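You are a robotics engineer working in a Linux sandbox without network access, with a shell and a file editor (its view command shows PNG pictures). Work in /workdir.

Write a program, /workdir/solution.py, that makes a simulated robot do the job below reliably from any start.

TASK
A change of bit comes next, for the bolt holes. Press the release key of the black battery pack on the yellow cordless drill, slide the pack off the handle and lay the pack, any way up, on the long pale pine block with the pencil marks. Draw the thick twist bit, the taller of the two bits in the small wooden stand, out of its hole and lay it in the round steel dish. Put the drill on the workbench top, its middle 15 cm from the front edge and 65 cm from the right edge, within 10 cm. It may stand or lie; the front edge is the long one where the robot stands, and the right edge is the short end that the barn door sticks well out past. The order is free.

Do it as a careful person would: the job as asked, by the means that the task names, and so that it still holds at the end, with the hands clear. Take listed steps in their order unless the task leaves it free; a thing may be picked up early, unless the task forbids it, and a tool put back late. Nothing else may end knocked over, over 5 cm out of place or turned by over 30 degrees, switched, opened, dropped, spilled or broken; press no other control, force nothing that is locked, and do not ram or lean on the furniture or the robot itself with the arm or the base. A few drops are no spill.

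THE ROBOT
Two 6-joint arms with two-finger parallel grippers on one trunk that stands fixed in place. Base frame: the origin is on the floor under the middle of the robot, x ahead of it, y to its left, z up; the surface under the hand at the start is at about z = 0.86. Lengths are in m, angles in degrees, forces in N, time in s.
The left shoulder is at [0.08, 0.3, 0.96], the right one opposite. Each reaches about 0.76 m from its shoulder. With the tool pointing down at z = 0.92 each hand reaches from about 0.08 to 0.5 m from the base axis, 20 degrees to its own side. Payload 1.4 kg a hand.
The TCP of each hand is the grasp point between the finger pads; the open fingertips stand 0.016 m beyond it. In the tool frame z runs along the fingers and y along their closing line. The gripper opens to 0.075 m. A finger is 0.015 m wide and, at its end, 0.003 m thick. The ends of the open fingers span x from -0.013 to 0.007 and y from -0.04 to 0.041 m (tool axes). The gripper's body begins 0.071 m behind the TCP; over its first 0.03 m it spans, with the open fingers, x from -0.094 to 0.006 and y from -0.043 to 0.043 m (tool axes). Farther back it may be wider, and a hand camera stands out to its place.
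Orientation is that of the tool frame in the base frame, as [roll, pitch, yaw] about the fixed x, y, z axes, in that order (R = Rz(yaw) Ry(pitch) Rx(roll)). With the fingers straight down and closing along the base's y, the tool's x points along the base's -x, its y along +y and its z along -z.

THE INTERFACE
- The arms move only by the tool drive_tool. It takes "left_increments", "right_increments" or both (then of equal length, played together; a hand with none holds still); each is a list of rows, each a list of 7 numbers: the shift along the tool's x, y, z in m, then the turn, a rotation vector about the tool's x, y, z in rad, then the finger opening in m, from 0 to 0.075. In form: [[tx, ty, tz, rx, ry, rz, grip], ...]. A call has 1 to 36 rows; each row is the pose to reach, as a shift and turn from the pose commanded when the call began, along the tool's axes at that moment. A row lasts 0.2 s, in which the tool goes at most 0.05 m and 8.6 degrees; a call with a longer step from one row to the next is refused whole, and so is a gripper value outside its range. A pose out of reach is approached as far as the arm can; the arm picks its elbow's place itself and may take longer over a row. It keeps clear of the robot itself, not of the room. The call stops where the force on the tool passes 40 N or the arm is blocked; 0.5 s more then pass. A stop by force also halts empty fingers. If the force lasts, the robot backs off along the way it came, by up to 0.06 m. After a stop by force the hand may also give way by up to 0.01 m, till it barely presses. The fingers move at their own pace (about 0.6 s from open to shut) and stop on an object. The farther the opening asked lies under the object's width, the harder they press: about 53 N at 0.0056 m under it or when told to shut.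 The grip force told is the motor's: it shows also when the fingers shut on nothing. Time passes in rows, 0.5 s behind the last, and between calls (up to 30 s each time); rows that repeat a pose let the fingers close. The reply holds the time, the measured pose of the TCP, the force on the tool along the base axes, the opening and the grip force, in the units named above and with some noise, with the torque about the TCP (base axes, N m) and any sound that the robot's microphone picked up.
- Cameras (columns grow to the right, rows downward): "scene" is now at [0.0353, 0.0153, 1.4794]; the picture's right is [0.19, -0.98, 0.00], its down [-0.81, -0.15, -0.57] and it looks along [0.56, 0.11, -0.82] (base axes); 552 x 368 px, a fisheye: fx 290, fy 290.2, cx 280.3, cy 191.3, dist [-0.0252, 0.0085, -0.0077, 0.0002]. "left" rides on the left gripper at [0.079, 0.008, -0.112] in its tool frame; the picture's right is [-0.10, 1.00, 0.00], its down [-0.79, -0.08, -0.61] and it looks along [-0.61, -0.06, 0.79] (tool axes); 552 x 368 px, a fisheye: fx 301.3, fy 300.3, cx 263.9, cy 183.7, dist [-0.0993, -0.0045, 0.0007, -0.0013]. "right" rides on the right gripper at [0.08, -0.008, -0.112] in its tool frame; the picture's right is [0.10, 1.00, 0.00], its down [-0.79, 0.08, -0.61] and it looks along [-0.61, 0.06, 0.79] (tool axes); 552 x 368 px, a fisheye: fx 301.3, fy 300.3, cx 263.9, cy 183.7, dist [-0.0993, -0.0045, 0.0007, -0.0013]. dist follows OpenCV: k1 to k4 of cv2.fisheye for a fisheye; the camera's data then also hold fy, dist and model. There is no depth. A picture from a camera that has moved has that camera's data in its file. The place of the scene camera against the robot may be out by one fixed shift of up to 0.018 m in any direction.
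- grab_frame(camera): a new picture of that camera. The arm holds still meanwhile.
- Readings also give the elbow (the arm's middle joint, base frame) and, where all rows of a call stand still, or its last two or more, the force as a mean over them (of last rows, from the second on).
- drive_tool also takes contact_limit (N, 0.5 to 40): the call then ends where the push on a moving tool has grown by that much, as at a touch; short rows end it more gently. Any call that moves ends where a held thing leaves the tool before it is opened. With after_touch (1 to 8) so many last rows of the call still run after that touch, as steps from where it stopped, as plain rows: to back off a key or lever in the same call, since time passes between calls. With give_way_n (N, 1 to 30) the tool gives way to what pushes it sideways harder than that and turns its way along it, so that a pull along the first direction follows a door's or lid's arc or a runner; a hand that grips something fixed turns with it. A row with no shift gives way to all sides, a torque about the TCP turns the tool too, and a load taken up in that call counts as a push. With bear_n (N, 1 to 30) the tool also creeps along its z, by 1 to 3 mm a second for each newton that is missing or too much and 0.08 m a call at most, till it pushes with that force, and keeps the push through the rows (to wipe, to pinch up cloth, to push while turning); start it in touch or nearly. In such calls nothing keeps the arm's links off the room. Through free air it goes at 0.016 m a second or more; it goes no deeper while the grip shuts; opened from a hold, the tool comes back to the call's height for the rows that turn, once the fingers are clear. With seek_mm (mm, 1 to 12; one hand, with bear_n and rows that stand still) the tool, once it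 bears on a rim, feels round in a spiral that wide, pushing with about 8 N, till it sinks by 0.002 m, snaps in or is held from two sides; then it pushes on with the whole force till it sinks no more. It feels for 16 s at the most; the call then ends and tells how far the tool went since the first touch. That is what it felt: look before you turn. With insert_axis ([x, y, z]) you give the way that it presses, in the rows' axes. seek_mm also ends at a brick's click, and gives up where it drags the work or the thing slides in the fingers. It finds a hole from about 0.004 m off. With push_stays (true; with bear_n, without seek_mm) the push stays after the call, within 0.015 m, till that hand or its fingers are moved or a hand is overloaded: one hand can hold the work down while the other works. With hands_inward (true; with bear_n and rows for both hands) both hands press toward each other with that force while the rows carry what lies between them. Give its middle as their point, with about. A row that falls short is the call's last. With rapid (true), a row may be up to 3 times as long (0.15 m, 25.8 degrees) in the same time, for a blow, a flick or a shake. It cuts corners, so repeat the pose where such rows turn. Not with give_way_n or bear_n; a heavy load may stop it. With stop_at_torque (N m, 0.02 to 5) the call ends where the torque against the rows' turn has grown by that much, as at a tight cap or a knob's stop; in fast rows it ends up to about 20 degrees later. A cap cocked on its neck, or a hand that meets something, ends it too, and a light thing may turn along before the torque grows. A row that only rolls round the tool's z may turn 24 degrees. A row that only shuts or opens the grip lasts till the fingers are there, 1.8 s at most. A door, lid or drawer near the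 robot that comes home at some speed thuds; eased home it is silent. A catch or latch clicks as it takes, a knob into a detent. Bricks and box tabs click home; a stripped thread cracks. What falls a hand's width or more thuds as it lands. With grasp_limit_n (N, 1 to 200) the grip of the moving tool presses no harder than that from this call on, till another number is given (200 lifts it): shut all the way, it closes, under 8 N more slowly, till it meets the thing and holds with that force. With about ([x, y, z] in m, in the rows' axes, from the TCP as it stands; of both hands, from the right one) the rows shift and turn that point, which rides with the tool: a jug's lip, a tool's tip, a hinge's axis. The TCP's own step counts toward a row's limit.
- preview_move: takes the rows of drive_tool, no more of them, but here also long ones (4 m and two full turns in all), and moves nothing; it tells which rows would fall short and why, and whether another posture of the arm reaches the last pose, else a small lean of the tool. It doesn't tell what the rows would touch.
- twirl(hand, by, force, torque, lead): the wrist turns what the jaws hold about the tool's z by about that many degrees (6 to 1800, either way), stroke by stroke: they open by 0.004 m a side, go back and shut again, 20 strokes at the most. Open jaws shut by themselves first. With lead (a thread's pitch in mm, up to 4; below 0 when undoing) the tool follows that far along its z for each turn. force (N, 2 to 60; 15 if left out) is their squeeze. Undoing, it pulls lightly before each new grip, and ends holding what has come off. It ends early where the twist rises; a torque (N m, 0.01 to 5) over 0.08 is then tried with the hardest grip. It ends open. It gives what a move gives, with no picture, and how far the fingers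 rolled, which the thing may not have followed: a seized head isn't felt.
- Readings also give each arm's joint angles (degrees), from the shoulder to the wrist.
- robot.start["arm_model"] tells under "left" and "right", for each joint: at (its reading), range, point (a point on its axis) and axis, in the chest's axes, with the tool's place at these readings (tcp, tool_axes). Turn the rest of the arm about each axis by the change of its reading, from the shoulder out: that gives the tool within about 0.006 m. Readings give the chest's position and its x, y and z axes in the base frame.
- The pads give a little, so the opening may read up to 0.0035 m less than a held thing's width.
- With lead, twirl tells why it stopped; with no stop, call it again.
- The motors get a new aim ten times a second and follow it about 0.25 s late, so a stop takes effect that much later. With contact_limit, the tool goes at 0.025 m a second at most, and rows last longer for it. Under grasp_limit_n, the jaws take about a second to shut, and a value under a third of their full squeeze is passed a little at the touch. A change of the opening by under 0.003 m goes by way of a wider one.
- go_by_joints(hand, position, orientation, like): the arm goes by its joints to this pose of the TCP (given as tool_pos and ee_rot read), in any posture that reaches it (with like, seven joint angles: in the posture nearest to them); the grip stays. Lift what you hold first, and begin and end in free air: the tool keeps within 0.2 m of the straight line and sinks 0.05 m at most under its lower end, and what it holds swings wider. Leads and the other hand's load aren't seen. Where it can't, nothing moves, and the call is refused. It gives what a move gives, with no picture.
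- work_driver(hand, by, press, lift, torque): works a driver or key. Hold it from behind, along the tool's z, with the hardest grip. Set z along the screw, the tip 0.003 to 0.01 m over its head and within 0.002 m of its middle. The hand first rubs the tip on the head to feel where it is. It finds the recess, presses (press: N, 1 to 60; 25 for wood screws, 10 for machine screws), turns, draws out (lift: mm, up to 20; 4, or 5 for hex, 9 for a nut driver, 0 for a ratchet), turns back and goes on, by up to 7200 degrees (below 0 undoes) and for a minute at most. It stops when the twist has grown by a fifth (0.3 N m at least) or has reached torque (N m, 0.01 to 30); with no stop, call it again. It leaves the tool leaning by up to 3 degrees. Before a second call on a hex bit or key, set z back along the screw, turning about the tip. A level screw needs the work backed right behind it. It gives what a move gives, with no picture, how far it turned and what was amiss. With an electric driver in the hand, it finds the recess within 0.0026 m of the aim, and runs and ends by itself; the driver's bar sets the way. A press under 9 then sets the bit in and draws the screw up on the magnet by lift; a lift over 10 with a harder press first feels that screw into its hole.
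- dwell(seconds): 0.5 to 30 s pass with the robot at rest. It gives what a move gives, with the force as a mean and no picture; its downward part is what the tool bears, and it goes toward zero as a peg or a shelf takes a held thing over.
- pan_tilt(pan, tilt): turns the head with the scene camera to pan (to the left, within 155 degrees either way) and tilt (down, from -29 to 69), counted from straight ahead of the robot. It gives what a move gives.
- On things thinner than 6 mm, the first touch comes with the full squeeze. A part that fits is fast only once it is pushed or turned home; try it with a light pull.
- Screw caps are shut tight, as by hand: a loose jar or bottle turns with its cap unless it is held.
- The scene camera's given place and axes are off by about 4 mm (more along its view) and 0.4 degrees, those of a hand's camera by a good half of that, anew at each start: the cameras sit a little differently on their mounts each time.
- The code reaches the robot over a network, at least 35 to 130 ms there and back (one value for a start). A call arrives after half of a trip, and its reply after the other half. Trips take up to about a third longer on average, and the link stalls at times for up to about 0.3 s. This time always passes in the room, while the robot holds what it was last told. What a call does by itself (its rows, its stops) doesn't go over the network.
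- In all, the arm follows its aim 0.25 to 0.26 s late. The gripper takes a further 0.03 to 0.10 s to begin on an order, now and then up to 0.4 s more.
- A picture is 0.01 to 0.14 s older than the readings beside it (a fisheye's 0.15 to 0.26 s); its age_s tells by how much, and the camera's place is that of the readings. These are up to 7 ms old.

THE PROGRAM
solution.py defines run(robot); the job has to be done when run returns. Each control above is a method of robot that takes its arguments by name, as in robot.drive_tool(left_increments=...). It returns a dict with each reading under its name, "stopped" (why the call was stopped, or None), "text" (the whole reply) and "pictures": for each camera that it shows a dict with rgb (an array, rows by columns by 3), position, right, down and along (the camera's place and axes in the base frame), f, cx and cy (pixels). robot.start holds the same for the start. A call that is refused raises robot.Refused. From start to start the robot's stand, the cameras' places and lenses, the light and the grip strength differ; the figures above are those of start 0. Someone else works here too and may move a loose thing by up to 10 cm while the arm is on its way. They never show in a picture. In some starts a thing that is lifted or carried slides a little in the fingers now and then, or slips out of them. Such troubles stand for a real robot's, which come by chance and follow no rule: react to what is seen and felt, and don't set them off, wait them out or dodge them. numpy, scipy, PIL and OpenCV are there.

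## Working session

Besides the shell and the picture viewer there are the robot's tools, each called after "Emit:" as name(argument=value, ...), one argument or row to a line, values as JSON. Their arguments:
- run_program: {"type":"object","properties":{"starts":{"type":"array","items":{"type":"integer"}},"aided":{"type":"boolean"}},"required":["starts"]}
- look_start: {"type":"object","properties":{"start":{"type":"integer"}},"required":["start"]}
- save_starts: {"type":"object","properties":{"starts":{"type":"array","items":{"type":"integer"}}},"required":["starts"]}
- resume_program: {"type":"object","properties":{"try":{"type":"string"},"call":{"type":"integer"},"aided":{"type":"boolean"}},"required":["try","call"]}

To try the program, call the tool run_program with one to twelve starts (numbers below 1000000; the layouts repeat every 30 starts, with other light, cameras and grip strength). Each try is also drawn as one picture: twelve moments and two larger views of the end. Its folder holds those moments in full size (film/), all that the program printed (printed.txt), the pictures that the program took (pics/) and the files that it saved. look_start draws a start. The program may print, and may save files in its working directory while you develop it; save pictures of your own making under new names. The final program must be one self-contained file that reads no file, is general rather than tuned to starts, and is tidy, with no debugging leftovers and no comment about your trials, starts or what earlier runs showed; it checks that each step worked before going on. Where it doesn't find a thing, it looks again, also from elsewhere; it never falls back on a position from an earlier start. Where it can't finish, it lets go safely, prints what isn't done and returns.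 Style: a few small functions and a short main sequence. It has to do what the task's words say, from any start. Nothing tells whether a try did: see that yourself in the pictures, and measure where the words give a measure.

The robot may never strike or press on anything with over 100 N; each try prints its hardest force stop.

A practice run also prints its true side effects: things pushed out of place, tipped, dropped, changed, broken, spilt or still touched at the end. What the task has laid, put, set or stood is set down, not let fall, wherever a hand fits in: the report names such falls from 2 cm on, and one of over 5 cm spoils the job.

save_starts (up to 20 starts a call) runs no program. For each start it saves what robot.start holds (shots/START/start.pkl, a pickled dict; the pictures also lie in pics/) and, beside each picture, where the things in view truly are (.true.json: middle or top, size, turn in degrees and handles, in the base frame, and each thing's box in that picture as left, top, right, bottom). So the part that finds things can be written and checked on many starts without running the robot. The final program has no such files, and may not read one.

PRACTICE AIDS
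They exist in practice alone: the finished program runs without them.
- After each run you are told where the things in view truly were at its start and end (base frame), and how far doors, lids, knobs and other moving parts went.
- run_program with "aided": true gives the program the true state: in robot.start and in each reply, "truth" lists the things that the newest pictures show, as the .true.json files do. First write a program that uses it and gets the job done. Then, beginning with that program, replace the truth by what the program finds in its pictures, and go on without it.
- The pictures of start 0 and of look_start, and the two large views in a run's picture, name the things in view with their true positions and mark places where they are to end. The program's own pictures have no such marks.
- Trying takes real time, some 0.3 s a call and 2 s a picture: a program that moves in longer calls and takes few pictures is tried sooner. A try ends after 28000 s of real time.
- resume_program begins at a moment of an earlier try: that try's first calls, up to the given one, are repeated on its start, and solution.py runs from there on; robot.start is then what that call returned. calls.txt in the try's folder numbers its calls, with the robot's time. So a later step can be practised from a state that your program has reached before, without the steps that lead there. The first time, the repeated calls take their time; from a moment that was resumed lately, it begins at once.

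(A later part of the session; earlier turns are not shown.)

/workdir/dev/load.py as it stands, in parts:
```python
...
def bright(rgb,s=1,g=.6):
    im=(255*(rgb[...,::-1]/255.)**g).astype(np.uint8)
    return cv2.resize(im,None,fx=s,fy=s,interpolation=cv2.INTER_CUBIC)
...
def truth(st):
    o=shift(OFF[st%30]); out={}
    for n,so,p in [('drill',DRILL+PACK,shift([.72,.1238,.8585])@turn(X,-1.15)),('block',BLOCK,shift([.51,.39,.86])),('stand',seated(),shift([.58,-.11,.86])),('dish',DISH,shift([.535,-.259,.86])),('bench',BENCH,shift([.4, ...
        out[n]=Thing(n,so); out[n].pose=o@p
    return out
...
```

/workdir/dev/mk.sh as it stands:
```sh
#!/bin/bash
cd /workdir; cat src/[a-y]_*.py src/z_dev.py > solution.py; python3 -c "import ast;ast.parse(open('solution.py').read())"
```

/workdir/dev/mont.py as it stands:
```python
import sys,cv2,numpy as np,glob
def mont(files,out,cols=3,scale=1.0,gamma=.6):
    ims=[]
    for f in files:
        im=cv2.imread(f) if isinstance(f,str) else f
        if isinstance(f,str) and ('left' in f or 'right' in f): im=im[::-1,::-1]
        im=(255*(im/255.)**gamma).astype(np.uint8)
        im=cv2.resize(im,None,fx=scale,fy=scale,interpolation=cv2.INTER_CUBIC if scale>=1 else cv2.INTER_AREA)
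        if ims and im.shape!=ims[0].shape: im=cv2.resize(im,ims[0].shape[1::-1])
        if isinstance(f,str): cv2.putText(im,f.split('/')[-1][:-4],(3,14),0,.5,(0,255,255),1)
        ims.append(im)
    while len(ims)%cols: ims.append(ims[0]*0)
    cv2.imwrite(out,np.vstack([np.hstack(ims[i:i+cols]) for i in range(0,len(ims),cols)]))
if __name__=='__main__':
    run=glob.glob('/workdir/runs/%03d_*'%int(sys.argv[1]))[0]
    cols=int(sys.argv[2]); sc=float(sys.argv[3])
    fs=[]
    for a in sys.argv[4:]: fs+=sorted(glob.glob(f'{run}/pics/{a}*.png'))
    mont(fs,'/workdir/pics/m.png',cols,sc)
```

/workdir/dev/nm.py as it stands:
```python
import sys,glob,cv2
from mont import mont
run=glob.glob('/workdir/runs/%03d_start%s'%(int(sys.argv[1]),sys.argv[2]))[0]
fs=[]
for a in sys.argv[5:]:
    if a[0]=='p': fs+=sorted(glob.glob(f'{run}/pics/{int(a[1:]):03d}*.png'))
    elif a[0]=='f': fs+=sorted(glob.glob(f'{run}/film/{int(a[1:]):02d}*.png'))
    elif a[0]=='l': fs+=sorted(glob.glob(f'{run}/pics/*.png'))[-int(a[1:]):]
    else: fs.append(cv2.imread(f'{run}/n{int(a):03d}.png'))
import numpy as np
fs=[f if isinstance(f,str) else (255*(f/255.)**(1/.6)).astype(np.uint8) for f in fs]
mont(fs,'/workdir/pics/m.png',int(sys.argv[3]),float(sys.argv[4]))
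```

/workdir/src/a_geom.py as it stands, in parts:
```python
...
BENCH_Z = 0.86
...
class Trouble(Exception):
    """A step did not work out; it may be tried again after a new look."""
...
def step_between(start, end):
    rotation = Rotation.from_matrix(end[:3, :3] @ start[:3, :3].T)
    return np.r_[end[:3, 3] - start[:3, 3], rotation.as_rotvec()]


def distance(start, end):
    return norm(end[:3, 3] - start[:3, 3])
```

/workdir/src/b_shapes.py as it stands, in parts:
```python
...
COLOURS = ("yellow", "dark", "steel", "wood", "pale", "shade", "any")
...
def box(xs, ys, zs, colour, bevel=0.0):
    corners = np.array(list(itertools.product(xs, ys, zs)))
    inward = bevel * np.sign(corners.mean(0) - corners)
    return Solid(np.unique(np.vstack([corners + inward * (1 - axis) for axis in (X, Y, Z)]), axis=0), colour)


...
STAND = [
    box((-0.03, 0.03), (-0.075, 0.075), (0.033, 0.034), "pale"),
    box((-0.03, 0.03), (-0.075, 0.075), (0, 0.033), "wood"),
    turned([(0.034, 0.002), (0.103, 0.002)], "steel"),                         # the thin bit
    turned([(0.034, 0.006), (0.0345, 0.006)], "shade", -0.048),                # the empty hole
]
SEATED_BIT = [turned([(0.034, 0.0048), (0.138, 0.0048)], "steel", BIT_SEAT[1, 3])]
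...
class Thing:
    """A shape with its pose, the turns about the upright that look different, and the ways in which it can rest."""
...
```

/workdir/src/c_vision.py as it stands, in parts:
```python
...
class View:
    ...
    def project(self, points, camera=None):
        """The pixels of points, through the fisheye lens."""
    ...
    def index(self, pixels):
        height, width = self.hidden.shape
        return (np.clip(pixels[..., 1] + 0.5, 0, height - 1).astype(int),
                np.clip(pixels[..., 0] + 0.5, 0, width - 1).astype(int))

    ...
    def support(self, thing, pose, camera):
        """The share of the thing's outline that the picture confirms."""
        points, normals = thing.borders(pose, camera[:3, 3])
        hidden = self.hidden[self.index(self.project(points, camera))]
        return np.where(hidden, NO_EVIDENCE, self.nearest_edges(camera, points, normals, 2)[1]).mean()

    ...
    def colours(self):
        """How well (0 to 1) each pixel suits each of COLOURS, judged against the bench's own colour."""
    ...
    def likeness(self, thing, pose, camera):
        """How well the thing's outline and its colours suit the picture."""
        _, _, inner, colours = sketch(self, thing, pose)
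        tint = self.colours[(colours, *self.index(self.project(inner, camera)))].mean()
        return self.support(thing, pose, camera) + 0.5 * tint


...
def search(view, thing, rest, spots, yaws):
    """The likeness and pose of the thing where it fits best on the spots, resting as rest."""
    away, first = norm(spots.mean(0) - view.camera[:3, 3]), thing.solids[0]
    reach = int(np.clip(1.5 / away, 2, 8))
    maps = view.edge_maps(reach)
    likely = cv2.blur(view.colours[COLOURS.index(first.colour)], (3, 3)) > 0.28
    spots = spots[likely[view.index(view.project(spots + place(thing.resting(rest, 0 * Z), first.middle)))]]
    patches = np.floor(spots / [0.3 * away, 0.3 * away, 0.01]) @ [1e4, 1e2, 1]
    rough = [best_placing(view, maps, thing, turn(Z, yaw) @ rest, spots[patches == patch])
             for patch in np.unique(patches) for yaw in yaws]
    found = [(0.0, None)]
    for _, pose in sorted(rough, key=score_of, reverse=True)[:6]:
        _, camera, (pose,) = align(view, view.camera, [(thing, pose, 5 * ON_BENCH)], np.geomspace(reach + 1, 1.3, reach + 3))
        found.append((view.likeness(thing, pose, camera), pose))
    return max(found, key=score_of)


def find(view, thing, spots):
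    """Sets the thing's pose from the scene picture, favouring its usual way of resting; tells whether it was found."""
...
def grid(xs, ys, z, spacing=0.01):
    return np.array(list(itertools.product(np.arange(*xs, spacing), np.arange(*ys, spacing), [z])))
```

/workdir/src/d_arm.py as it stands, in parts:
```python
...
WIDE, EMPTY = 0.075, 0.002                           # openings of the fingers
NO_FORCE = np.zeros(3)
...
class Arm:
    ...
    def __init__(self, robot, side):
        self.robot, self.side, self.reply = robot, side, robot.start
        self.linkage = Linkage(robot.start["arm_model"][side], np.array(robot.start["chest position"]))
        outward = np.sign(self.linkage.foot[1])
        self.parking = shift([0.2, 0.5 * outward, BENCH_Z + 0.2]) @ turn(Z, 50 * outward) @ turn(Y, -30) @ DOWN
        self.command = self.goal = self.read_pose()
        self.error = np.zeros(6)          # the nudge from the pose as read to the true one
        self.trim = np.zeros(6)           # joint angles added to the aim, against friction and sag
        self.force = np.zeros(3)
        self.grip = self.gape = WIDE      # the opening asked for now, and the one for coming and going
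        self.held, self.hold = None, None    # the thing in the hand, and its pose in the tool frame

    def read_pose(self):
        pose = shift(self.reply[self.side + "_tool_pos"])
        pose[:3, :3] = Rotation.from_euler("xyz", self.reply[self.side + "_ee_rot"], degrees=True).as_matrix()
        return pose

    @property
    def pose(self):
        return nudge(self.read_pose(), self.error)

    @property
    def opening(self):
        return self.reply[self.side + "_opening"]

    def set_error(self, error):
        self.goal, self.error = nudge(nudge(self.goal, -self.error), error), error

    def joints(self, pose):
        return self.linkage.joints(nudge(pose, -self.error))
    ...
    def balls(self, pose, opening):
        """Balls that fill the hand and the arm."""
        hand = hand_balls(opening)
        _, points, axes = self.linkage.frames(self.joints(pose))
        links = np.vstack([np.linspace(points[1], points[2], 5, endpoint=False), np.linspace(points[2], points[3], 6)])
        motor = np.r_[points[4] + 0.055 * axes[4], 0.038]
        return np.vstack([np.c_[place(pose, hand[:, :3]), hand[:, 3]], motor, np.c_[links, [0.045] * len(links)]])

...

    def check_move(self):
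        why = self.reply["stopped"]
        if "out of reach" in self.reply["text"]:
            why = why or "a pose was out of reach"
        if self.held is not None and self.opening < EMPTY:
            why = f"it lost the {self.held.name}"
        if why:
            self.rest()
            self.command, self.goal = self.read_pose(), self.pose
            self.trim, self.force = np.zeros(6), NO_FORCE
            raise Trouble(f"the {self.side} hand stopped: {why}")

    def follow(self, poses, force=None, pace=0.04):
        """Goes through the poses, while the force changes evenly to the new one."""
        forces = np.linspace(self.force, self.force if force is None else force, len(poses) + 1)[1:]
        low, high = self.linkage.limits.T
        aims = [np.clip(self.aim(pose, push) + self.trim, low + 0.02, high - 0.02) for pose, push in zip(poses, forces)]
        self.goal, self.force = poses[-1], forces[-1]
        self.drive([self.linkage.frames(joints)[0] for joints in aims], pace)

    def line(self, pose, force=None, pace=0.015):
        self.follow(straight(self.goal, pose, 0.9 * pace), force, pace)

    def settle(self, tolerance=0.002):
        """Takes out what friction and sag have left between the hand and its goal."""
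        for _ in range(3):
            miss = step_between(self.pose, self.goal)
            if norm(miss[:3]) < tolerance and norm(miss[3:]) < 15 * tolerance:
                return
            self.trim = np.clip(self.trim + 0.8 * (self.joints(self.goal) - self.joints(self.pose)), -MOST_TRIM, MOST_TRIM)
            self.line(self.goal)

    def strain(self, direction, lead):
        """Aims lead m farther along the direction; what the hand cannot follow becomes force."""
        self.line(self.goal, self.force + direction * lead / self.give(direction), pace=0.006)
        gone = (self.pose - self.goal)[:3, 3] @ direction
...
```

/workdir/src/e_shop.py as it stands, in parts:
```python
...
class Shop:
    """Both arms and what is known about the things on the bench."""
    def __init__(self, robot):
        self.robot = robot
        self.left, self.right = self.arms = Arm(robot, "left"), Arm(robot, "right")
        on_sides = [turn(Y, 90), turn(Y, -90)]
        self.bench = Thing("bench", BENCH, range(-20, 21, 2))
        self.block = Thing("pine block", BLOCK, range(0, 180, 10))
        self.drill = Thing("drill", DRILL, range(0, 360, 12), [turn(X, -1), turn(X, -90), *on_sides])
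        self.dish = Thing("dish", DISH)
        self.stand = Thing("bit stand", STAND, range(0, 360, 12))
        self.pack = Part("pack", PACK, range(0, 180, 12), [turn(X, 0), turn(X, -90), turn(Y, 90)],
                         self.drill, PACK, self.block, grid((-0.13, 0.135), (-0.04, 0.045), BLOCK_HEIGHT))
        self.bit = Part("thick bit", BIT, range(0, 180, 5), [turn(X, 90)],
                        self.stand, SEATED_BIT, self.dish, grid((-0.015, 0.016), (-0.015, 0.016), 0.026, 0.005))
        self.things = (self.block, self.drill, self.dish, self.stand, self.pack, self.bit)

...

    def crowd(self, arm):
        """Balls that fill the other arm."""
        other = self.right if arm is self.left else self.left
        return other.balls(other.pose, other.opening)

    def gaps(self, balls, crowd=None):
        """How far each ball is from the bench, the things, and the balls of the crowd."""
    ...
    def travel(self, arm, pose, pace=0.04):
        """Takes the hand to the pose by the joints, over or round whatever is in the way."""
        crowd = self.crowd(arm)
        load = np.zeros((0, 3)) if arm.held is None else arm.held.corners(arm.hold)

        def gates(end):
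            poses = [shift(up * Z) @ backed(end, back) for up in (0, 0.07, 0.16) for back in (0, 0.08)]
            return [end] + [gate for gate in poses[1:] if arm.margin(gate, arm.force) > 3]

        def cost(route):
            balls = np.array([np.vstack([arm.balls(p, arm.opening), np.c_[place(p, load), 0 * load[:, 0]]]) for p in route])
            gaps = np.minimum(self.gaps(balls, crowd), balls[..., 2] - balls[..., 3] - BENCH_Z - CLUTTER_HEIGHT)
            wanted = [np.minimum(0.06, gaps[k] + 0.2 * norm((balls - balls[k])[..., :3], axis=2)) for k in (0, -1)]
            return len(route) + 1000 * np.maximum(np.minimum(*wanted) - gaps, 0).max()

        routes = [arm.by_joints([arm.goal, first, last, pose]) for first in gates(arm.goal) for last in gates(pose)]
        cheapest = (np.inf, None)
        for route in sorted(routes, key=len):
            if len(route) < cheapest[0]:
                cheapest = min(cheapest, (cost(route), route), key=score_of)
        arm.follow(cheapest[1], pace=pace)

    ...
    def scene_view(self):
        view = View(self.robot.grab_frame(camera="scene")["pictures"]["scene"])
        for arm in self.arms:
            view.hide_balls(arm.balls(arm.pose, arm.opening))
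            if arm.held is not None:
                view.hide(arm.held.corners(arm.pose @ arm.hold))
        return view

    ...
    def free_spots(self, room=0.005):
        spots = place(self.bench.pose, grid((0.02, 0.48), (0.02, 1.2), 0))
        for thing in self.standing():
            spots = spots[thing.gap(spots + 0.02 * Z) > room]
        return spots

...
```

```bash
cd /workdir && python3 - <<'EOF'
import pickle
L=pickle.load(open('runs/015_start3/log.pkl','rb'))
for e in L[1:]:
    if e.get('call') and e['n'] in(111,112): print([l for l in e['rep']['text'].split('\n') if 'tool_pos' in l or not l.startswith(('left','right','chest','head'))])
p='/workdir/src/d_arm.py'; s=open(p).read()
a=s.index('    def check_move(self'); b=s.index('    def follow(')
s=s[:a]+'''    def check_move(self):
        if self.reply["stopped"]:
            for arm in (self, self.partner):
                arm.restart(self.reply)
            raise Trouble(self.reply["stopped"])
        if "out of reach" in self.reply["text"]:
            self.restart(self.reply)
            raise Trouble(f"a pose was out of the {self.side} hand's reach")
        if self.held is not None and self.opening < EMPTY:
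            raise Trouble(f"the {self.side} hand lost the {self.held.name}")

    def restart(self, reply):
        """Goes on from the measured pose, as the robot does after a stop."""
        self.reply, self.trim, self.force = reply, np.zeros(6), NO_FORCE
        self.command, self.goal = self.read_pose(), self.pose

'''+s[b:]
s=s.replace("self.robot, self.side, self.reply = robot, side, robot.start","self.robot, self.side, self.reply, self.partner = robot, side, robot.start, None")
s=s.replace('''            self.line(self.goal)

    def strain''','''            self.line(self.goal)
        if distance(self.pose, self.goal) > 0.015:
            raise Trouble(f"the {self.side} hand did not get to its goal")

    def strain''')
open(p,'w').write(s)
p='/workdir/src/e_shop.py'; s=open(p).read()
s=s.replace('''        on_sides = [''','''        self.left.partner, self.right.partner = self.right, self.left
        on_sides = [''')
s=s.replace('''    def crowd(self, arm):
        """Balls that fill the other arm."""
        other = self.right if arm is self.left else self.left
        return other.balls(other.pose, other.opening)

''','').replace('self.crowd(arm)','arm.partner.bulk').replace('arm.balls(arm.pose, arm.opening)','arm.bulk')
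open(p,'w').write(s)
p='/workdir/src/d_arm.py'; s=open(p).read()
s=s.replace('''    def set_error(''','''    @property
    def bulk(self):
        return self.balls(self.pose, self.opening)

    def set_error(''')
open(p,'w').write(s)
EOF
dev/mk.sh
```

```text
['t: 231.8', 'left_tool_pos: [0.5835, 0.2367, 1.0329]', 'right_tool_pos: [0.5439, 0.1339, 0.8935]', 'stopped in row 4 (left hand): the held thing left the tool; the commanded pose is now the measured one']
['t: 232.8', 'left_tool_pos: [0.5835, 0.2367, 1.033]', 'right_tool_pos: [0.5439, 0.134, 0.8935]']
```

Emit:
run_program(
  starts=[1,3,2,4],
  aided=true,
)

```text
start 1: the program ran to its end; ended at 296 s after 142 calls; force stops 0; side effects: none; picture: runs/016_start1/film.png
truly, at the start (base frame, m): cordless drill middle [0.67, 0.075, 0.918], turned -180.0 degrees; black battery pack middle [0.67, 0.199, 0.924], turned -180.0 degrees; pine test block middle [0.46, 0.34, 0.879], turned -90.0 degrees; 3/8 inch twist bit middle [0.53, -0.112, 0.933], turned 180.0 degrees; steel parts dish middle [0.485, -0.309, 0.88], turned 180.0 degrees; workbench top top [0.645, 0.34, 0.86], turned -180.0 degrees; bit stand middle [0.53, -0.16, 0.877], turned -90.0 degrees; 1/8 inch pilot bit middle [0.53, -0.16, 0.915], turned 180.0 degrees; black battery pack release key middle [0.67, 0.177, 0.97], turned to -0.0 degrees (shut 0.0, open 9.0); hex bolt middle [0.632, -0.338, 0.888], turned -163.0 degrees; drill trigger middle [0.67, 0.062, 0.935], slid to -0.0 (shut 0.0, open 0.009); drill direction switch middle [0.665, 0.039, 0.923], slid to 0.005 (shut -0.005, open 0.005); hex bolt middle [0.652, -0.273, 0.866], turned -109.0 degrees; hex bolt middle [0.653, -0.221, 0.866], turned 83.0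 degrees; drill clutch collar middle [0.67, 0.003, 0.992], turned to 0.0 degrees (shut 0.0, open 240.0); hex bolt middle [0.652, -0.154, 0.866], turned -143.0 degrees
truly, at the end (base frame, m): cordless drill middle [0.51, 0.046, 0.918], turned 174.0 degrees; black battery pack middle [0.447, 0.334, 0.954], turned -180.0 degrees; pine test block middle [0.46, 0.34, 0.879], turned -90.0 degrees; 3/8 inch twist bit middle [0.487, -0.315, 0.89], turned 163.0 degrees; steel parts dish middle [0.487, -0.312, 0.88], turned 173.0 degrees; workbench top top [0.645, 0.34, 0.86], turned -180.0 degrees; black battery pack release key middle [0.447, 0.31, 0.999], turned to -0.0 degrees (shut 0.0, open 9.0)
truly, parts that move: black battery pack release key turns from 0 (shut) to 9 (open) degrees: -0 at the start, -0 to 9 on the way, -0 at the end; drill trigger slides from 0 (shut) to 9 (open) mm: -0 at the start, -0 to -0 on the way, -0 at the end; drill direction switch slides from -5 (shut) to 5 (open) mm: 5 at the start, 5 to 5 on the way, 5 at the end; drill clutch collar turns from 0 (shut) to 240 (open) degrees: 0 at the start, 0 to 0 on the way, 0 at the end; drill chuck turns from 0 (shut) to 360 (open) degrees: 0 at the start, 0 to 0 on the way, -0 at the end; drill gear slider slides from 0 (shut) to 12 (open) mm: -0 at the start, -0 to -0 on the way, -0 at the end; chuck sleeve turns from 0 (shut) to 180 (open) degrees: 0 at the start, 0 to 0 on the way, 0 at the end
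All done.

start 3: the program ran to its end; ended at 273 s after 136 calls; force stops 0; side effects: none; picture: runs/016_start3/film.png
truly, at the start (base frame, m): cordless drill middle [0.72, 0.125, 0.918], turned -180.0 degrees; black battery pack middle [0.72, 0.249, 0.924], turned -180.0 degrees; pine test block middle [0.51, 0.39, 0.879], turned -90.0 degrees; 3/8 inch twist bit middle [0.58, -0.062, 0.933], turned 180.0 degrees; steel parts dish middle [0.535, -0.259, 0.88], turned 180.0 degrees; workbench top top [0.695, 0.39, 0.86], turned -180.0 degrees; bit stand middle [0.58, -0.11, 0.877], turned -90.0 degrees; 1/8 inch pilot bit middle [0.58, -0.11, 0.915], turned 180.0 degrees; hex bolt middle [0.682, -0.288, 0.888], turned -163.0 degrees; hex bolt middle [0.702, -0.223, 0.866], turned -109.0 degrees; hex bolt middle [0.703, -0.171, 0.866], turned 83.0 degrees; hex bolt middle [0.702, -0.104, 0.866], turned -143.0 degrees; hex nut middle [0.751, -0.194, 0.864], turned -134.0 degrees; hex nut middle [0.768, -0.219, 0.864], turned -157.0 degrees; flat washer middle [0.778, -0.161, 0.861], turned -125.0 degrees; hex nut middle [0.774, -0.122, 0.864], turned -111.0 degrees
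truly, at the end (base frame, m): cordless drill middle [0.532, 0.113, 0.918], turned 163.0 degrees; black battery pack middle [0.506, 0.388, 0.954], turned 163.0 degrees; pine test block middle [0.51, 0.39, 0.879], turned -90.0 degrees; 3/8 inch twist bit middle [0.536, -0.26, 0.893], turned 165.0 degrees; steel parts dish middle [0.535, -0.256, 0.88], turned 180.0 degrees; workbench top top [0.695, 0.39, 0.86], turned -180.0 degrees; black battery pack release key middle [0.499, 0.365, 0.999], turned to -0.0 degrees (shut 0.0, open 9.0)
truly, parts that move: black battery pack release key turns from 0 (shut) to 9 (open) degrees: -0 at the start, -0 to 9 on the way, -0 at the end; drill gear slider slides from 0 (shut) to 12 (open) mm: -0 at the start, -0 to -0 on the way, -0 at the end; drill clutch collar turns from 0 (shut) to 240 (open) degrees: 0 at the start, 0 to 0 on the way, 0 at the end; drill chuck turns from 0 (shut) to 360 (open) degrees: 0 at the start, 0 to 0 on the way, 0 at the end; chuck sleeve turns from 0 (shut) to 180 (open) degrees: 0 at the start, 0 to 0 on the way, 0 at the end; drill direction switch slides from -5 (shut) to 5 (open) mm: 5 at the start, 5 to 5 on the way, 5 at the end; drill trigger slides from 0 (shut) to 9 (open) mm: -0 at the start, -0 to -0 on the way, -0 at the end
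All done.

start 2: the program ran to its end; ended at 278 s after 112 calls; force stops 0; side effects: none; picture: runs/016_start2/film.png
truly, at the start (base frame, m): cordless drill middle [0.72, 0.075, 0.918], turned -180.0 degrees; black battery pack middle [0.72, 0.199, 0.924], turned -180.0 degrees; pine test block middle [0.51, 0.34, 0.879], turned -90.0 degrees; 3/8 inch twist bit middle [0.58, -0.112, 0.933], turned 180.0 degrees; steel parts dish middle [0.535, -0.309, 0.88], turned 180.0 degrees; workbench top top [0.695, 0.34, 0.86], turned -180.0 degrees; bit stand middle [0.58, -0.16, 0.877], turned -90.0 degrees; 1/8 inch pilot bit middle [0.58, -0.16, 0.915], turned 180.0 degrees; hex bolt middle [0.682, -0.338, 0.888], turned -163.0 degrees; hex bolt middle [0.702, -0.273, 0.866], turned -109.0 degrees; hex bolt middle [0.703, -0.221, 0.866], turned 83.0 degrees; hex bolt middle [0.702, -0.154, 0.866], turned -143.0 degrees; hex nut middle [0.738, -0.332, 0.864], turned 180.0 degrees; hex nut middle [0.751, -0.244, 0.864], turned -134.0 degrees; hex nut middle [0.768, -0.269, 0.864], turned -157.0 degrees; flat washer middle [0.786, -0.322, 0.861], turned -169.0 degrees
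truly, at the end (base frame, m): cordless drill middle [0.534, 0.068, 0.918], turned 165.0 degrees; black battery pack middle [0.493, 0.339, 0.954], turned 166.0 degrees; pine test block middle [0.51, 0.34, 0.879], turned -90.0 degrees; 3/8 inch twist bit middle [0.58, -0.112, 0.933], turned 180.0 degrees; steel parts dish middle [0.535, -0.309, 0.88], turned 180.0 degrees; workbench top top [0.695, 0.34, 0.86], turned -180.0 degrees; black battery pack release key middle [0.487, 0.317, 0.999], turned to -0.0 degrees (shut 0.0, open 9.0)
truly, parts that move: drill trigger slides from 0 (shut) to 9 (open) mm: -0 at the start, -0 to -0 on the way, -0 at the end; drill direction switch slides from -5 (shut) to 5 (open) mm: 5 at the start, 5 to 5 on the way, 5 at the end; drill clutch collar turns from 0 (shut) to 240 (open) degrees: 0 at the start, 0 to 0 on the way, 0 at the end; drill chuck turns from 0 (shut) to 360 (open) degrees: 0 at the start, 0 to 0 on the way, -0 at the end; chuck sleeve turns from 0 (shut) to 180 (open) degrees: 0 at the start, 0 to 0 on the way, 0 at the end; drill gear slider slides from 0 (shut) to 12 (open) mm: -0 at the start, -0 to -0 on the way, -0 at the end; black battery pack release key turns from 0 (shut) to 9 (open) degrees: -0 at the start, -0 to 9 on the way, -0 at the end
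Setback: there is no safe way to take the bit
Setback: there is no safe way to take the bit
Setback: there is no safe way to take the bit
Setback: there is no safe way to take the bit
Setback: there is no safe way to take the bit
Not done: the thick bit is not in the dish

start 4: the program ran to its end; ended at 399 s after 195 calls; force stops 0; side effects: none; picture: runs/016_start4/film.png
truly, at the start (base frame, m): cordless drill middle [0.67, 0.075, 0.918], turned -180.0 degrees; black battery pack middle [0.67, 0.199, 0.924], turned -180.0 degrees; pine test block middle [0.46, 0.34, 0.879], turned -90.0 degrees; 3/8 inch twist bit middle [0.53, -0.112, 0.933], turned 180.0 degrees; steel parts dish middle [0.485, -0.309, 0.88], turned 180.0 degrees; workbench top top [0.645, 0.34, 0.86], turned -180.0 degrees; bit stand middle [0.53, -0.16, 0.877], turned -90.0 degrees; 1/8 inch pilot bit middle [0.53, -0.16, 0.915], turned 180.0 degrees; black battery pack release key middle [0.67, 0.177, 0.97], turned to -0.0 degrees (shut 0.0, open 9.0); drill trigger middle [0.67, 0.062, 0.935], slid to -0.0 (shut 0.0, open 0.009); hex bolt middle [0.632, -0.338, 0.888], turned -163.0 degrees; drill direction switch middle [0.665, 0.039, 0.923], slid to 0.005 (shut -0.005, open 0.005); hex bolt middle [0.652, -0.273, 0.866], turned -109.0 degrees; hex bolt middle [0.653, -0.221, 0.866], turned 83.0 degrees; drill clutch collar middle [0.67, 0.003, 0.992], turned to 0.0 degrees (shut 0.0, open 240.0); hex bolt middle [0.652, -0.154, 0.866], turned -143.0 degrees
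truly, at the end (base frame, m): cordless drill middle [0.556, 0.078, 0.918], turned -174.0 degrees; black battery pack middle [0.48, 0.342, 0.954], turned -180.0 degrees; pine test block middle [0.46, 0.34, 0.879], turned -90.0 degrees; 3/8 inch twist bit middle [0.491, -0.318, 0.891], turned 108.0 degrees; steel parts dish middle [0.485, -0.313, 0.88], turned -178.0 degrees; workbench top top [0.645, 0.34, 0.86], turned -180.0 degrees; black battery pack release key middle [0.48, 0.319, 0.999], turned to -0.0 degrees (shut 0.0, open 9.0)
truly, parts that move: black battery pack release key turns from 0 (shut) to 9 (open) degrees: -0 at the start, -0 to 9 on the way, -0 at the end; drill trigger slides from 0 (shut) to 9 (open) mm: -0 at the start, -0 to 6.2 on the way, -0 at the end; drill direction switch slides from -5 (shut) to 5 (open) mm: 5 at the start, 5 to 5 on the way, 5 at the end; drill clutch collar turns from 0 (shut) to 240 (open) degrees: 0 at the start, 0 to 0 on the way, 0 at the end; drill chuck turns from 0 (shut) to 360 (open) degrees: 0 at the start, 0 to 6863 on the way, 6863 at the end; drill gear slider slides from 0 (shut) to 12 (open) mm: -0 at the start, -0 to -0 on the way, -0 at the end; chuck sleeve turns from 0 (shut) to 180 (open) degrees: 0 at the start, 0 to 0 on the way, 0 at the end
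Setback: the right hand did not get to its goal
All done.
```

```bash
cd /workdir && cat > dev/tr.sh <<'EOF'
#!/bin/bash
# tr.sh RUN START from-regex to-regex : part of a trace without find/track lines
awk -v a="$3" -v b="$4" '$0~a{f=1} f{print} f&&$0~b{exit}' /workdir/runs/$(printf %03d $1)_start$2/trace.txt | grep -v "find \|track " | sed 's/ f\[0 0 0\]//; s/  */ /g; s/0\.\([0-9]\)/.\1/g' | cut -c1-${W:-160}
EOF
chmod +x dev/tr.sh; sed -n 5,11p runs/016_start2/trace.txt | cut -c1-150; dev/tr.sh 16 4 "best move the drill" "Setback" | tail -42
```

```text
[1] find bench [ 0.395 -0.617  0.86 ] [ 0.  0. -0.] 0.97
[2] find pine block [0.502 0.333 0.86 ] [0. 0. 0.] 1.15
[3] find drill [0.716 0.067 0.859] [-1.  0. -1.] 0.76
[4] find dish [ 0.529 -0.311  0.86 ] [ 0.  0. -3.] 0.99
[5] find bit stand [0.771 0.303 0.86 ] [  0.   0. -87.] 0.60
best take the bit -inf
Setback: there is no safe way to take the bit
#61 t132 r [.659 .089 .904] e[0 1 3][0 0 0] F[-1 -1 2] o67.9
#62 t133 r [.659 .09 .904] e[0 1 3][0 -1 0] F[5 4 3] o67.9
#65 t135 r [.657 .089 .9 ] e[-2 0 -1][-1 0 0] F[5 4 4] o5.9
#66 t136 r [.657 .09 .9 ] e[-1 1 0][0 0 0] F[2 1 1] o5.8
#67 t138 r [.655 .088 .904] e[-3 -1 4][-1 1 1] f[0 0 7] F[-11 -9 -7] o5.6 D[668 74 918 -178 1] P[664 198 924 -178 1]
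#68 t144 r [.5 .071 .902] e[8 -6 2][-1 0 -1] f[0 0 7] F[6 5 -6] o5.4 D[514 52 918 180 1] P[514 176 924 180 1]
#69 t146 r [.5 .07 .9 ] e[0 -1 -3][0 0 0] F[2 2 0] o5.4
#70 t147 r [.5 .069 .899] e[0 -1 0][0 0 0] F[2 1 0] o5.4
#71 t148 r [.502 .07 .903] e[2 0 4][0 -1 0] F[1 2 0] o68.4
#72 t150 r [.446 .047 .931] e[3 2 -1][0 0 0] F[3 3 -1] o68.4
#73 t151 r [.447 .047 .931] e[1 0 0][0 0 0] F[0 0 0] o68.4
#74 t152 r [.447 .047 .931] e[1 0 0][0 0 0] F[1 0 0] o68.4
#75 t155 r [.393 .023 .963] e[4 2 -1][0 0 0] F[4 4 0] o68.4
#76 t163 r [.254 -.489 1.043] e[54 11 -17][-8 4 17] F[-1 2 -4] o68.4
#77 t164 r [.201 -.5 1.056] e[1 0 -4][0 1 0] F[0 0 0] o68.4
[26] seat bit stand [ .524 -.167 .86 ] [ -0. -0. -178.] .24
best take off the pack 7.6
take drill left [[-.82, .0, .57, -.0], [.0, 1.0, .0, .12], [-.57, .0, -.82, .12]]
#81 t190 l [.444 .173 1.063] e[-3 2 0][0 0 0] F[0 0 0] o75.1
[29] sight drill [.518 .041 .859] [-1. 0. -3.] .46 [ 4 -5 0][-.2 3.6 -.5]
#85 t196 l [.49 .169 1.02 ] e[-1 -1 5][0 -1 0] F[0 -1 2] o75.1
#86 t197 l [.491 .171 1.016] e[0 1 1][0 0 0] F[0 0 1] o75.1
[30] sight drill [.52 .039 .859] [-1. 0. -2.] .41 [ 3 -5 -2][-.2 .8 -.7]
#89 t201 l [.494 .168 1.007] e[0 1 -3][0 1 0] F[3 -1 4] o75.1
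#90 t203 l [.517 .166 .977] e[-2 0 4][0 0 0] F[-3 -1 1] o75.1
#91 t204 l [.519 .166 .977] e[-1 0 4][0 0 0] F[-2 0 1] o75.1
#92 t205 l [.52 .166 .976] e[0 0 3][0 0 0] F[-6 1 2] o75.1
#95 t208 l [.521 .164 .976] e[1 -2 3][-1 -1 0] F[-3 1 2] o49.3 ! ['heard: click']
#96 t209 l [.521 .163 .977] e[0 0 1][0 0 0] F[2 -1 2] o49.3
take drill right [[.37, -.5, .78, -.0], [-.91, .0, .42, .02], [-.21, -.87, -.45, .04]]
#97 t217 r [.384 -0. 1.034] e[-45 -18 83][0 0 0] F[-1 0 2] o68.4
#98 t219 r [.428 .018 .957] e[-1 0 6][1 0 0] F[-1 1 2] o68.4
[32] sight drill [.521 .042 .859] [-1. 0. -3.] .39 [ 5 -4 6][-2.6 -.3 -1.1]
#102 t225 r [.473 .04 .926] e[-5 -4 3][-1 0 0] F[-7 -7 2] o68.2
#103 t226 r [.477 .044 .926] e[-1 0 2][0 0 0] F[-7 -5 2] o68.2 D[519 55 918 -179 1] P[516 179 924 -179 1]
[33] sight drill [.522 .046 .859] [-1. 0. -2.] .35 [-1 -2 -3][ .3 -1.2 -.5]
#106 t230 r [.482 .047 .923] e[-2 -3 2][-1 -1 -2] F[-10 -8 2] o68.2 D[525 61 918 -177 1] P[519 185 924 -177 1]
#107 t233 r [.516 .069 .918] e[-4 2 17][1 -2 -2] F[-15 -8 6] o68.2 D[559 83 919 -171 3] P[540 206 926 -171 3]
#108 t234 r [.518 .069 .916] e[-2 2 15][0 -2 -1] F[-17 -8 6] o68.2 D[561 84 919 -171 4] ! ['heard: click']
#109 t235 r [.518 .069 .916] e[-2 2 15][0 -2 -1] F[-16 -7 8] o68.2
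#110 t236 r [.518 .069 .916] e[-2 2 15][0 -2 -1] F[-16 -7 6] o68.2
Setback: the right hand did not get to its goal
```

```bash
cd /workdir && sed -i 's/; s\/0\\.\\(\[0-9\]\\)\/.\\1\/g/; s\/\\b0\\.\\([0-9]\\)\/.\\1\/g/' dev/tr.sh; cat dev/tr.sh | tail -1; cd dev; python3 nm.py 16 4 2 1.4 32 33 19 20; cp ../pics/m.png ../pics/m2.png; python3 nm.py 16 2 1 2 5
```

```text
awk -v a="$3" -v b="$4" '$0~a{f=1} f{print} f&&$0~b{exit}' /workdir/runs/$(printf %03d $1)_start$2/trace.txt | grep -v "find \|track " | sed 's/ f\[0 0 0\]//; s/  */ /g; s/\b0\.\([0-9]\)/.\1/g' | cut -c1-${W:-160}
```

View /workdir/pics/m2.png

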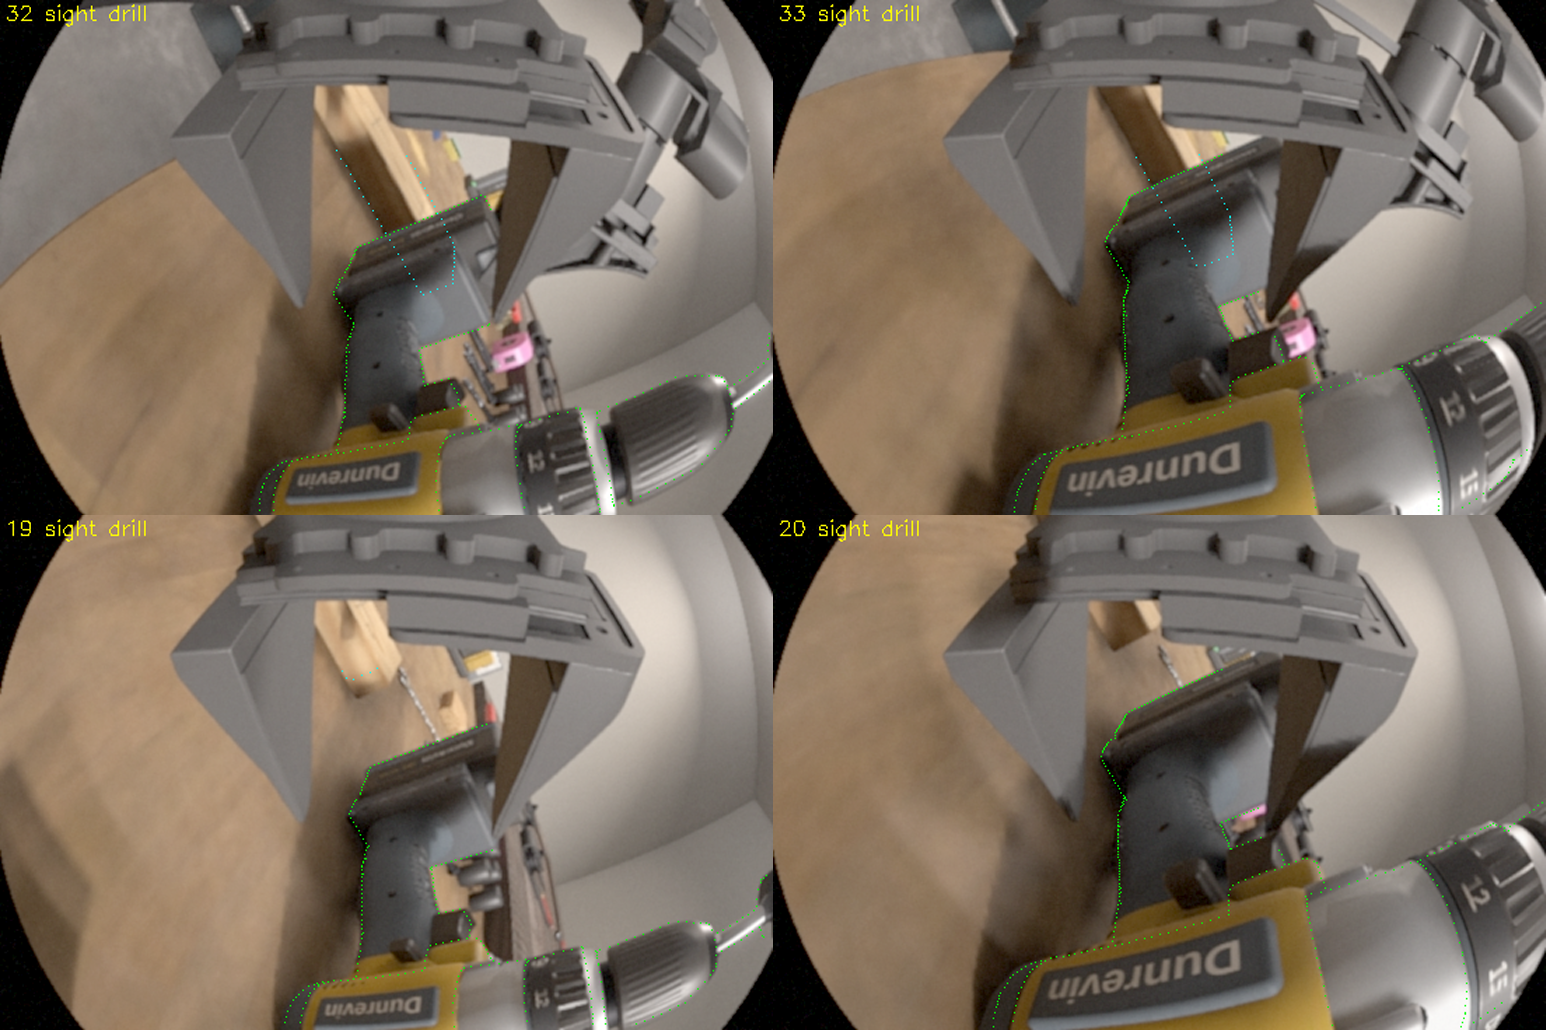

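View /workdir/pics/m.png

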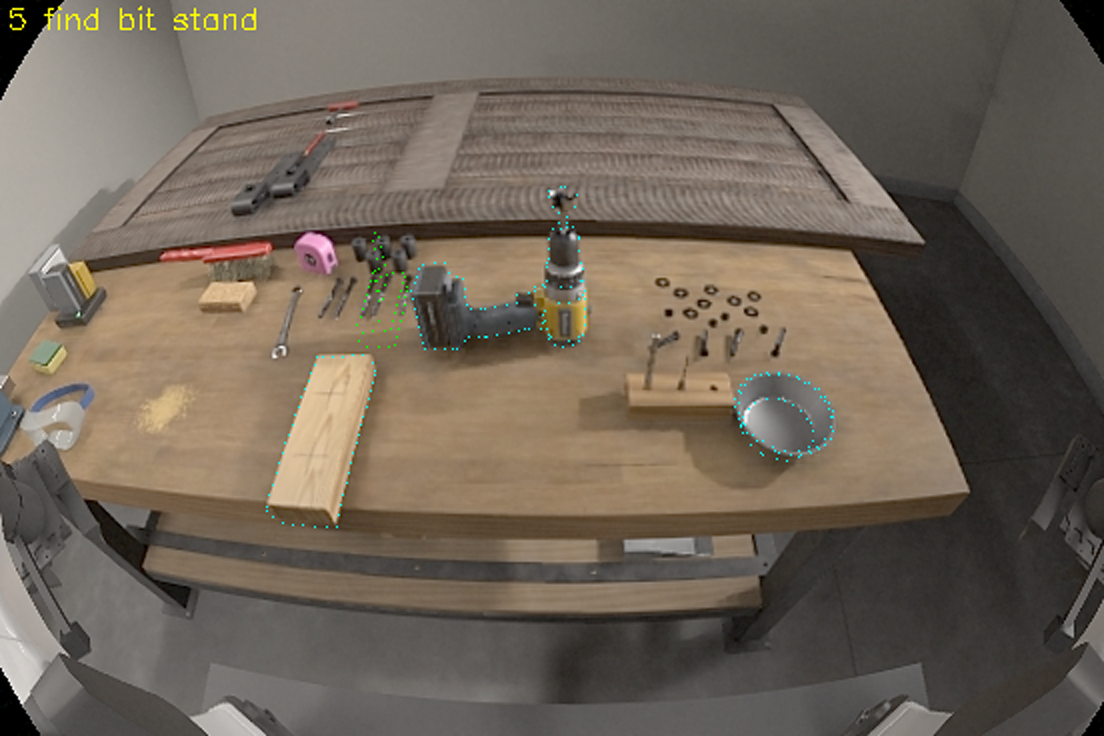

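```bash
cd /workdir/dev && cat > scenes.py <<'EOF'
from load import *
import load,os
load.note=lambda *a,**k:None
def surveys(first=True):
    seen=set()
    for run in sorted(glob.glob('/workdir/runs/0[1-9]*_start*')):
        st=int(run.split('start')[1])
        if int(os.path.basename(run)[:3])<14 or st in seen or not os.path.exists(run+'/log.pkl'): continue
        L=pickle.load(open(run+'/log.pkl','rb'))
        if L[0]['t']>1: continue
        seen.add(st)
        e=next(e for e in L[1:] if e.get('call')=='grab_frame')
        rep=next(e for e in L[1:] if e.get('call')=='pan_tilt')['rep']
        yield st,L[0],rep,e['rep']
def saved():
    for f in sorted(glob.glob('/workdir/shots/*/start.pkl'),key=lambda f:int(f.split('/')[-2])):
        s=pickle.load(open(f,'rb')); yield int(f.split('/')[-2]),s,s,s
def shop_for(start,rep,pic):
    class R: pass
    R.start=start; R.grab_frame=staticmethod(lambda **k:pic)
    s=Shop(R)
    for a in s.arms: a.reply=rep
    return s,s.scene_view()
EOF
cat > t23.py <<'EOF'
from scenes import *
ims=[]
for st,a,b,c in list(surveys())+list(saved())[:30]:
    s,v=shop_for(a,b,c); T=truth(st)
    l,p=search(v,Thing('s',[box((-.01,.01),(-.01,.01),(.01,.02),'wood')]+STAND+SEATED_BIT),np.eye(4),grid((-.02,.025),(-.02,.025),0)+T['stand'].pose[:3,3],[0])
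    u=v.project(p[:3,3]+.03*Z).astype(int); im=bright(v.picture['rgb'],1,.8)[u[1]-40:u[1]+25,u[0]-45:u[0]+45]; im=cv2.resize(im,None,fx=2.5,fy=2.5,interpolation=cv2.INTER_CUBIC)
    cv2.putText(im,f'{st} {l*100:.0f}/{v.support(s.stand,p,v.camera)*100:.0f}',(2,14),0,.5,(0,255,255),1); ims.append(im)
ims=ims[:35]
cv2.imwrite('../pics/m.png',np.vstack([np.hstack(ims[k:k+7]) for k in range(0,35,7)]))
EOF
python3 t23.py
```

```text
(no output)
```

View /workdir/pics/m.png

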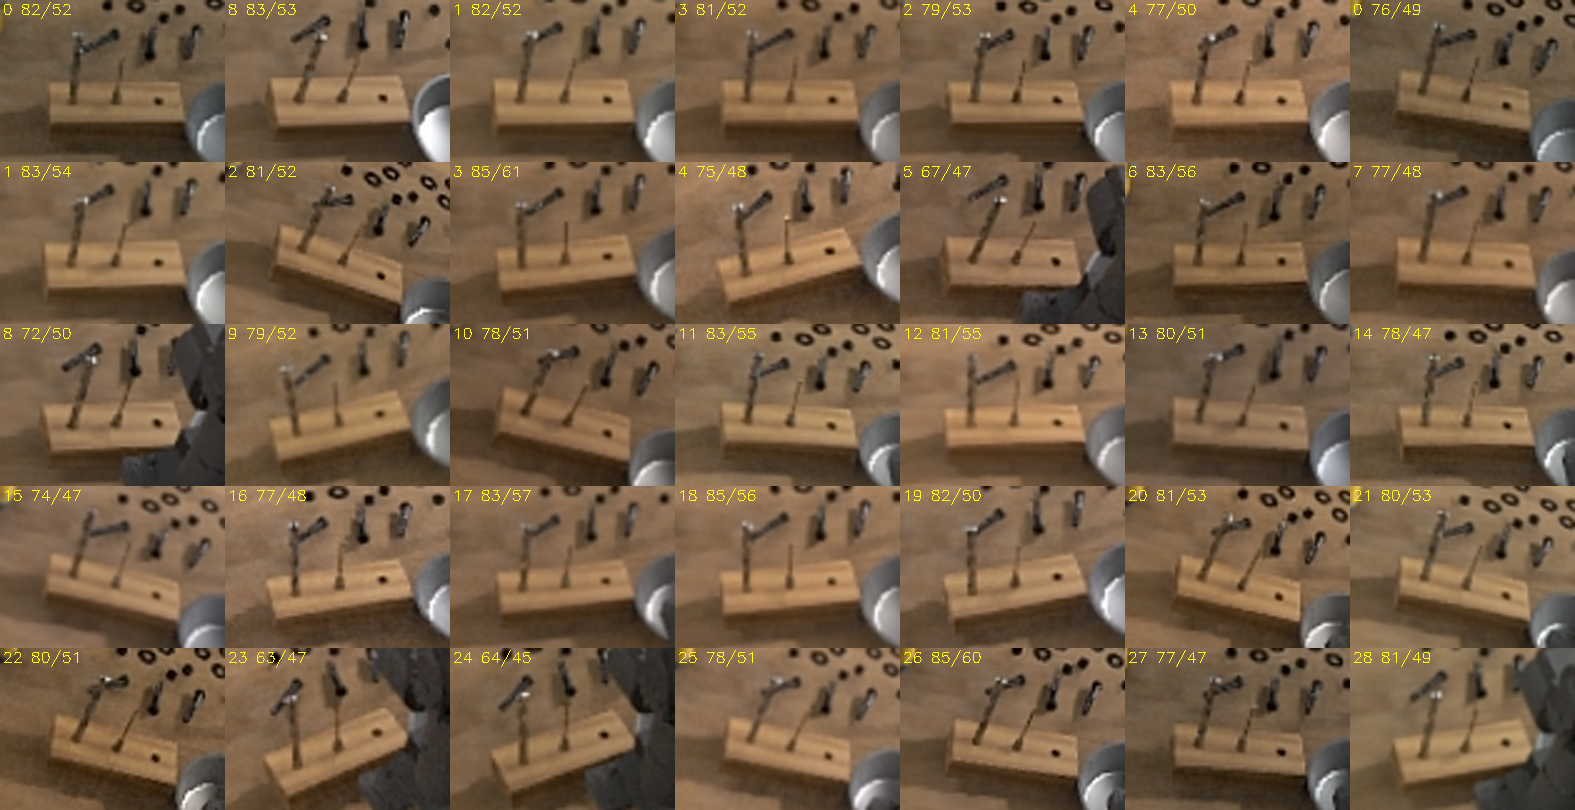

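```bash
cd /workdir && python3 - <<'EOF'
p='src/c_vision.py'; s=open(p).read()
s=s.replace("likely = cv2.blur(view.colours[COLOURS.index(first.colour)], (3, 3)) > 0.28","likely = cv2.dilate(cv2.blur(view.colours[COLOURS.index(first.colour)], (3, 3)), np.ones((7, 7))) > 0.28")
open(p,'w').write(s)
EOF
cd dev; cat > t24.py <<'EOF'
from scenes import *
allp=(list(surveys())+list(saved()))[int(sys.argv[1])::2]
for st,a,b,c in allp:
    s,v=shop_for(a,b,c); T=truth(st); t=time.time(); o=[]
    find(v,s.bench,grid((0.45, 0.85), (0, 0.7), BENCH_Z - 0.06, 0.015))
    if s.bench.pose is None: o.append('NOBENCH'); s.bench.pose=T['bench'].pose
    for th in s.things[:4]: find(v,th,s.free_spots())
    for n in ('bench','block','drill','dish','stand'):
        th=getattr(s,n)
        if th.pose is None: o.append(n+' -'); continue
        d=distance(th.pose,T[n].pose)*1000; yaw=np.degrees(step_between(T[n].pose,th.pose)[5]); yaw=0 if n=='dish' else (yaw+90)%180-90 if n=='block' else yaw
        o.append(f"{v.likeness(th,th.pose,v.camera)*100:.0f}"+(f" !{n}{d:.0f}/{yaw:.0f}" if d>32 or abs(yaw)>5 else ''))
    print(st,'S' if a is not b else '',round(time.time()-t),*o,end=' | ',flush=True)
EOF
export OMP_NUM_THREADS=1; (python3 t24.py 0 > /tmp/a.txt 2>&1 &  python3 t24.py 1 > /tmp/b.txt 2>&1; wait); cat /tmp/a.txt /tmp/b.txt
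```

```text
Still running in the background as job /tmp/bash_jobs.1000/9d3a811bb876 (pid 3334).
```

```bash
cat /tmp/bash_jobs.1000/9d3a811bb876/stdout; uptime
```

```text
0 S 15 93 114 75 96 78 | 1 S 15 96 116 75 97 80 | 2 S 17 97 116 76 99 79 | 0  28 79 68 !block437/88 73 73 76 | 2  34 83 83 !block418/-89 78 62 80 | 4  32 74 74 !block408/-84 76 61 75 | 6  23 79 65 !block429/-75 78 86 83 | 8  28 80 117 77 dish - 67 !stand513/-85 | 10  32 85 75 !block418/90 69 68 78 | 12  32 79 78 !block441/-89 70 80 81 | 14  27 79 81 74 dish - 76 | 16  33 77 73 !block425/90 75 65 77 | 18  35 84 69 !block396/-81 75 79 83 | 20  60 84 81 !block434/-89 76 58 !dish777/0 81 | 22  49 77 77 74 63 78 | 24  52 75 111 78 dish - 67 !stand469/-82 | 26  60 85 80 82 60 89 | 28  32 83 110 79 dish - 78 | 8 S 15 100 112 81 107 83 | 3 S 15 95 115 77 98 79 | 4 S 17 91 111 80 95 77 | 1  28 83 71 !block919/-0 74 69 82 | 3  26 79 70 77 82 87 | 5  26 83 113 77 dish - 68 !stand479/97 | 7  28 83 76 !block412/-88 70 66 76 | 9  29 75 70 73 73 78 | 11  31 80 !bench81/0 78 80 62 84 | 13  27 76 73 !block934/-1 71 70 79 | 15  31 80 85 !block416/-89 70 80 74 | 17  24 80 82 78 dish - 84 | 19  27 79 70 !block935/0 77 70 79 | 21  69 79 !bench41/-1 89 !block431/89 78 70 82 | 23  38 75 !bench216/0 112 78 72 !dish480/0 stand - | 25  53 83 83 73 64 79 | 27  53 75 78 77 59 75 | 29  51 76 !bench136/-0 118 77 dish - 73 |  05:32:16 up  2:18,  0 users,  load average: 1.73, 1.78, 1.19
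```

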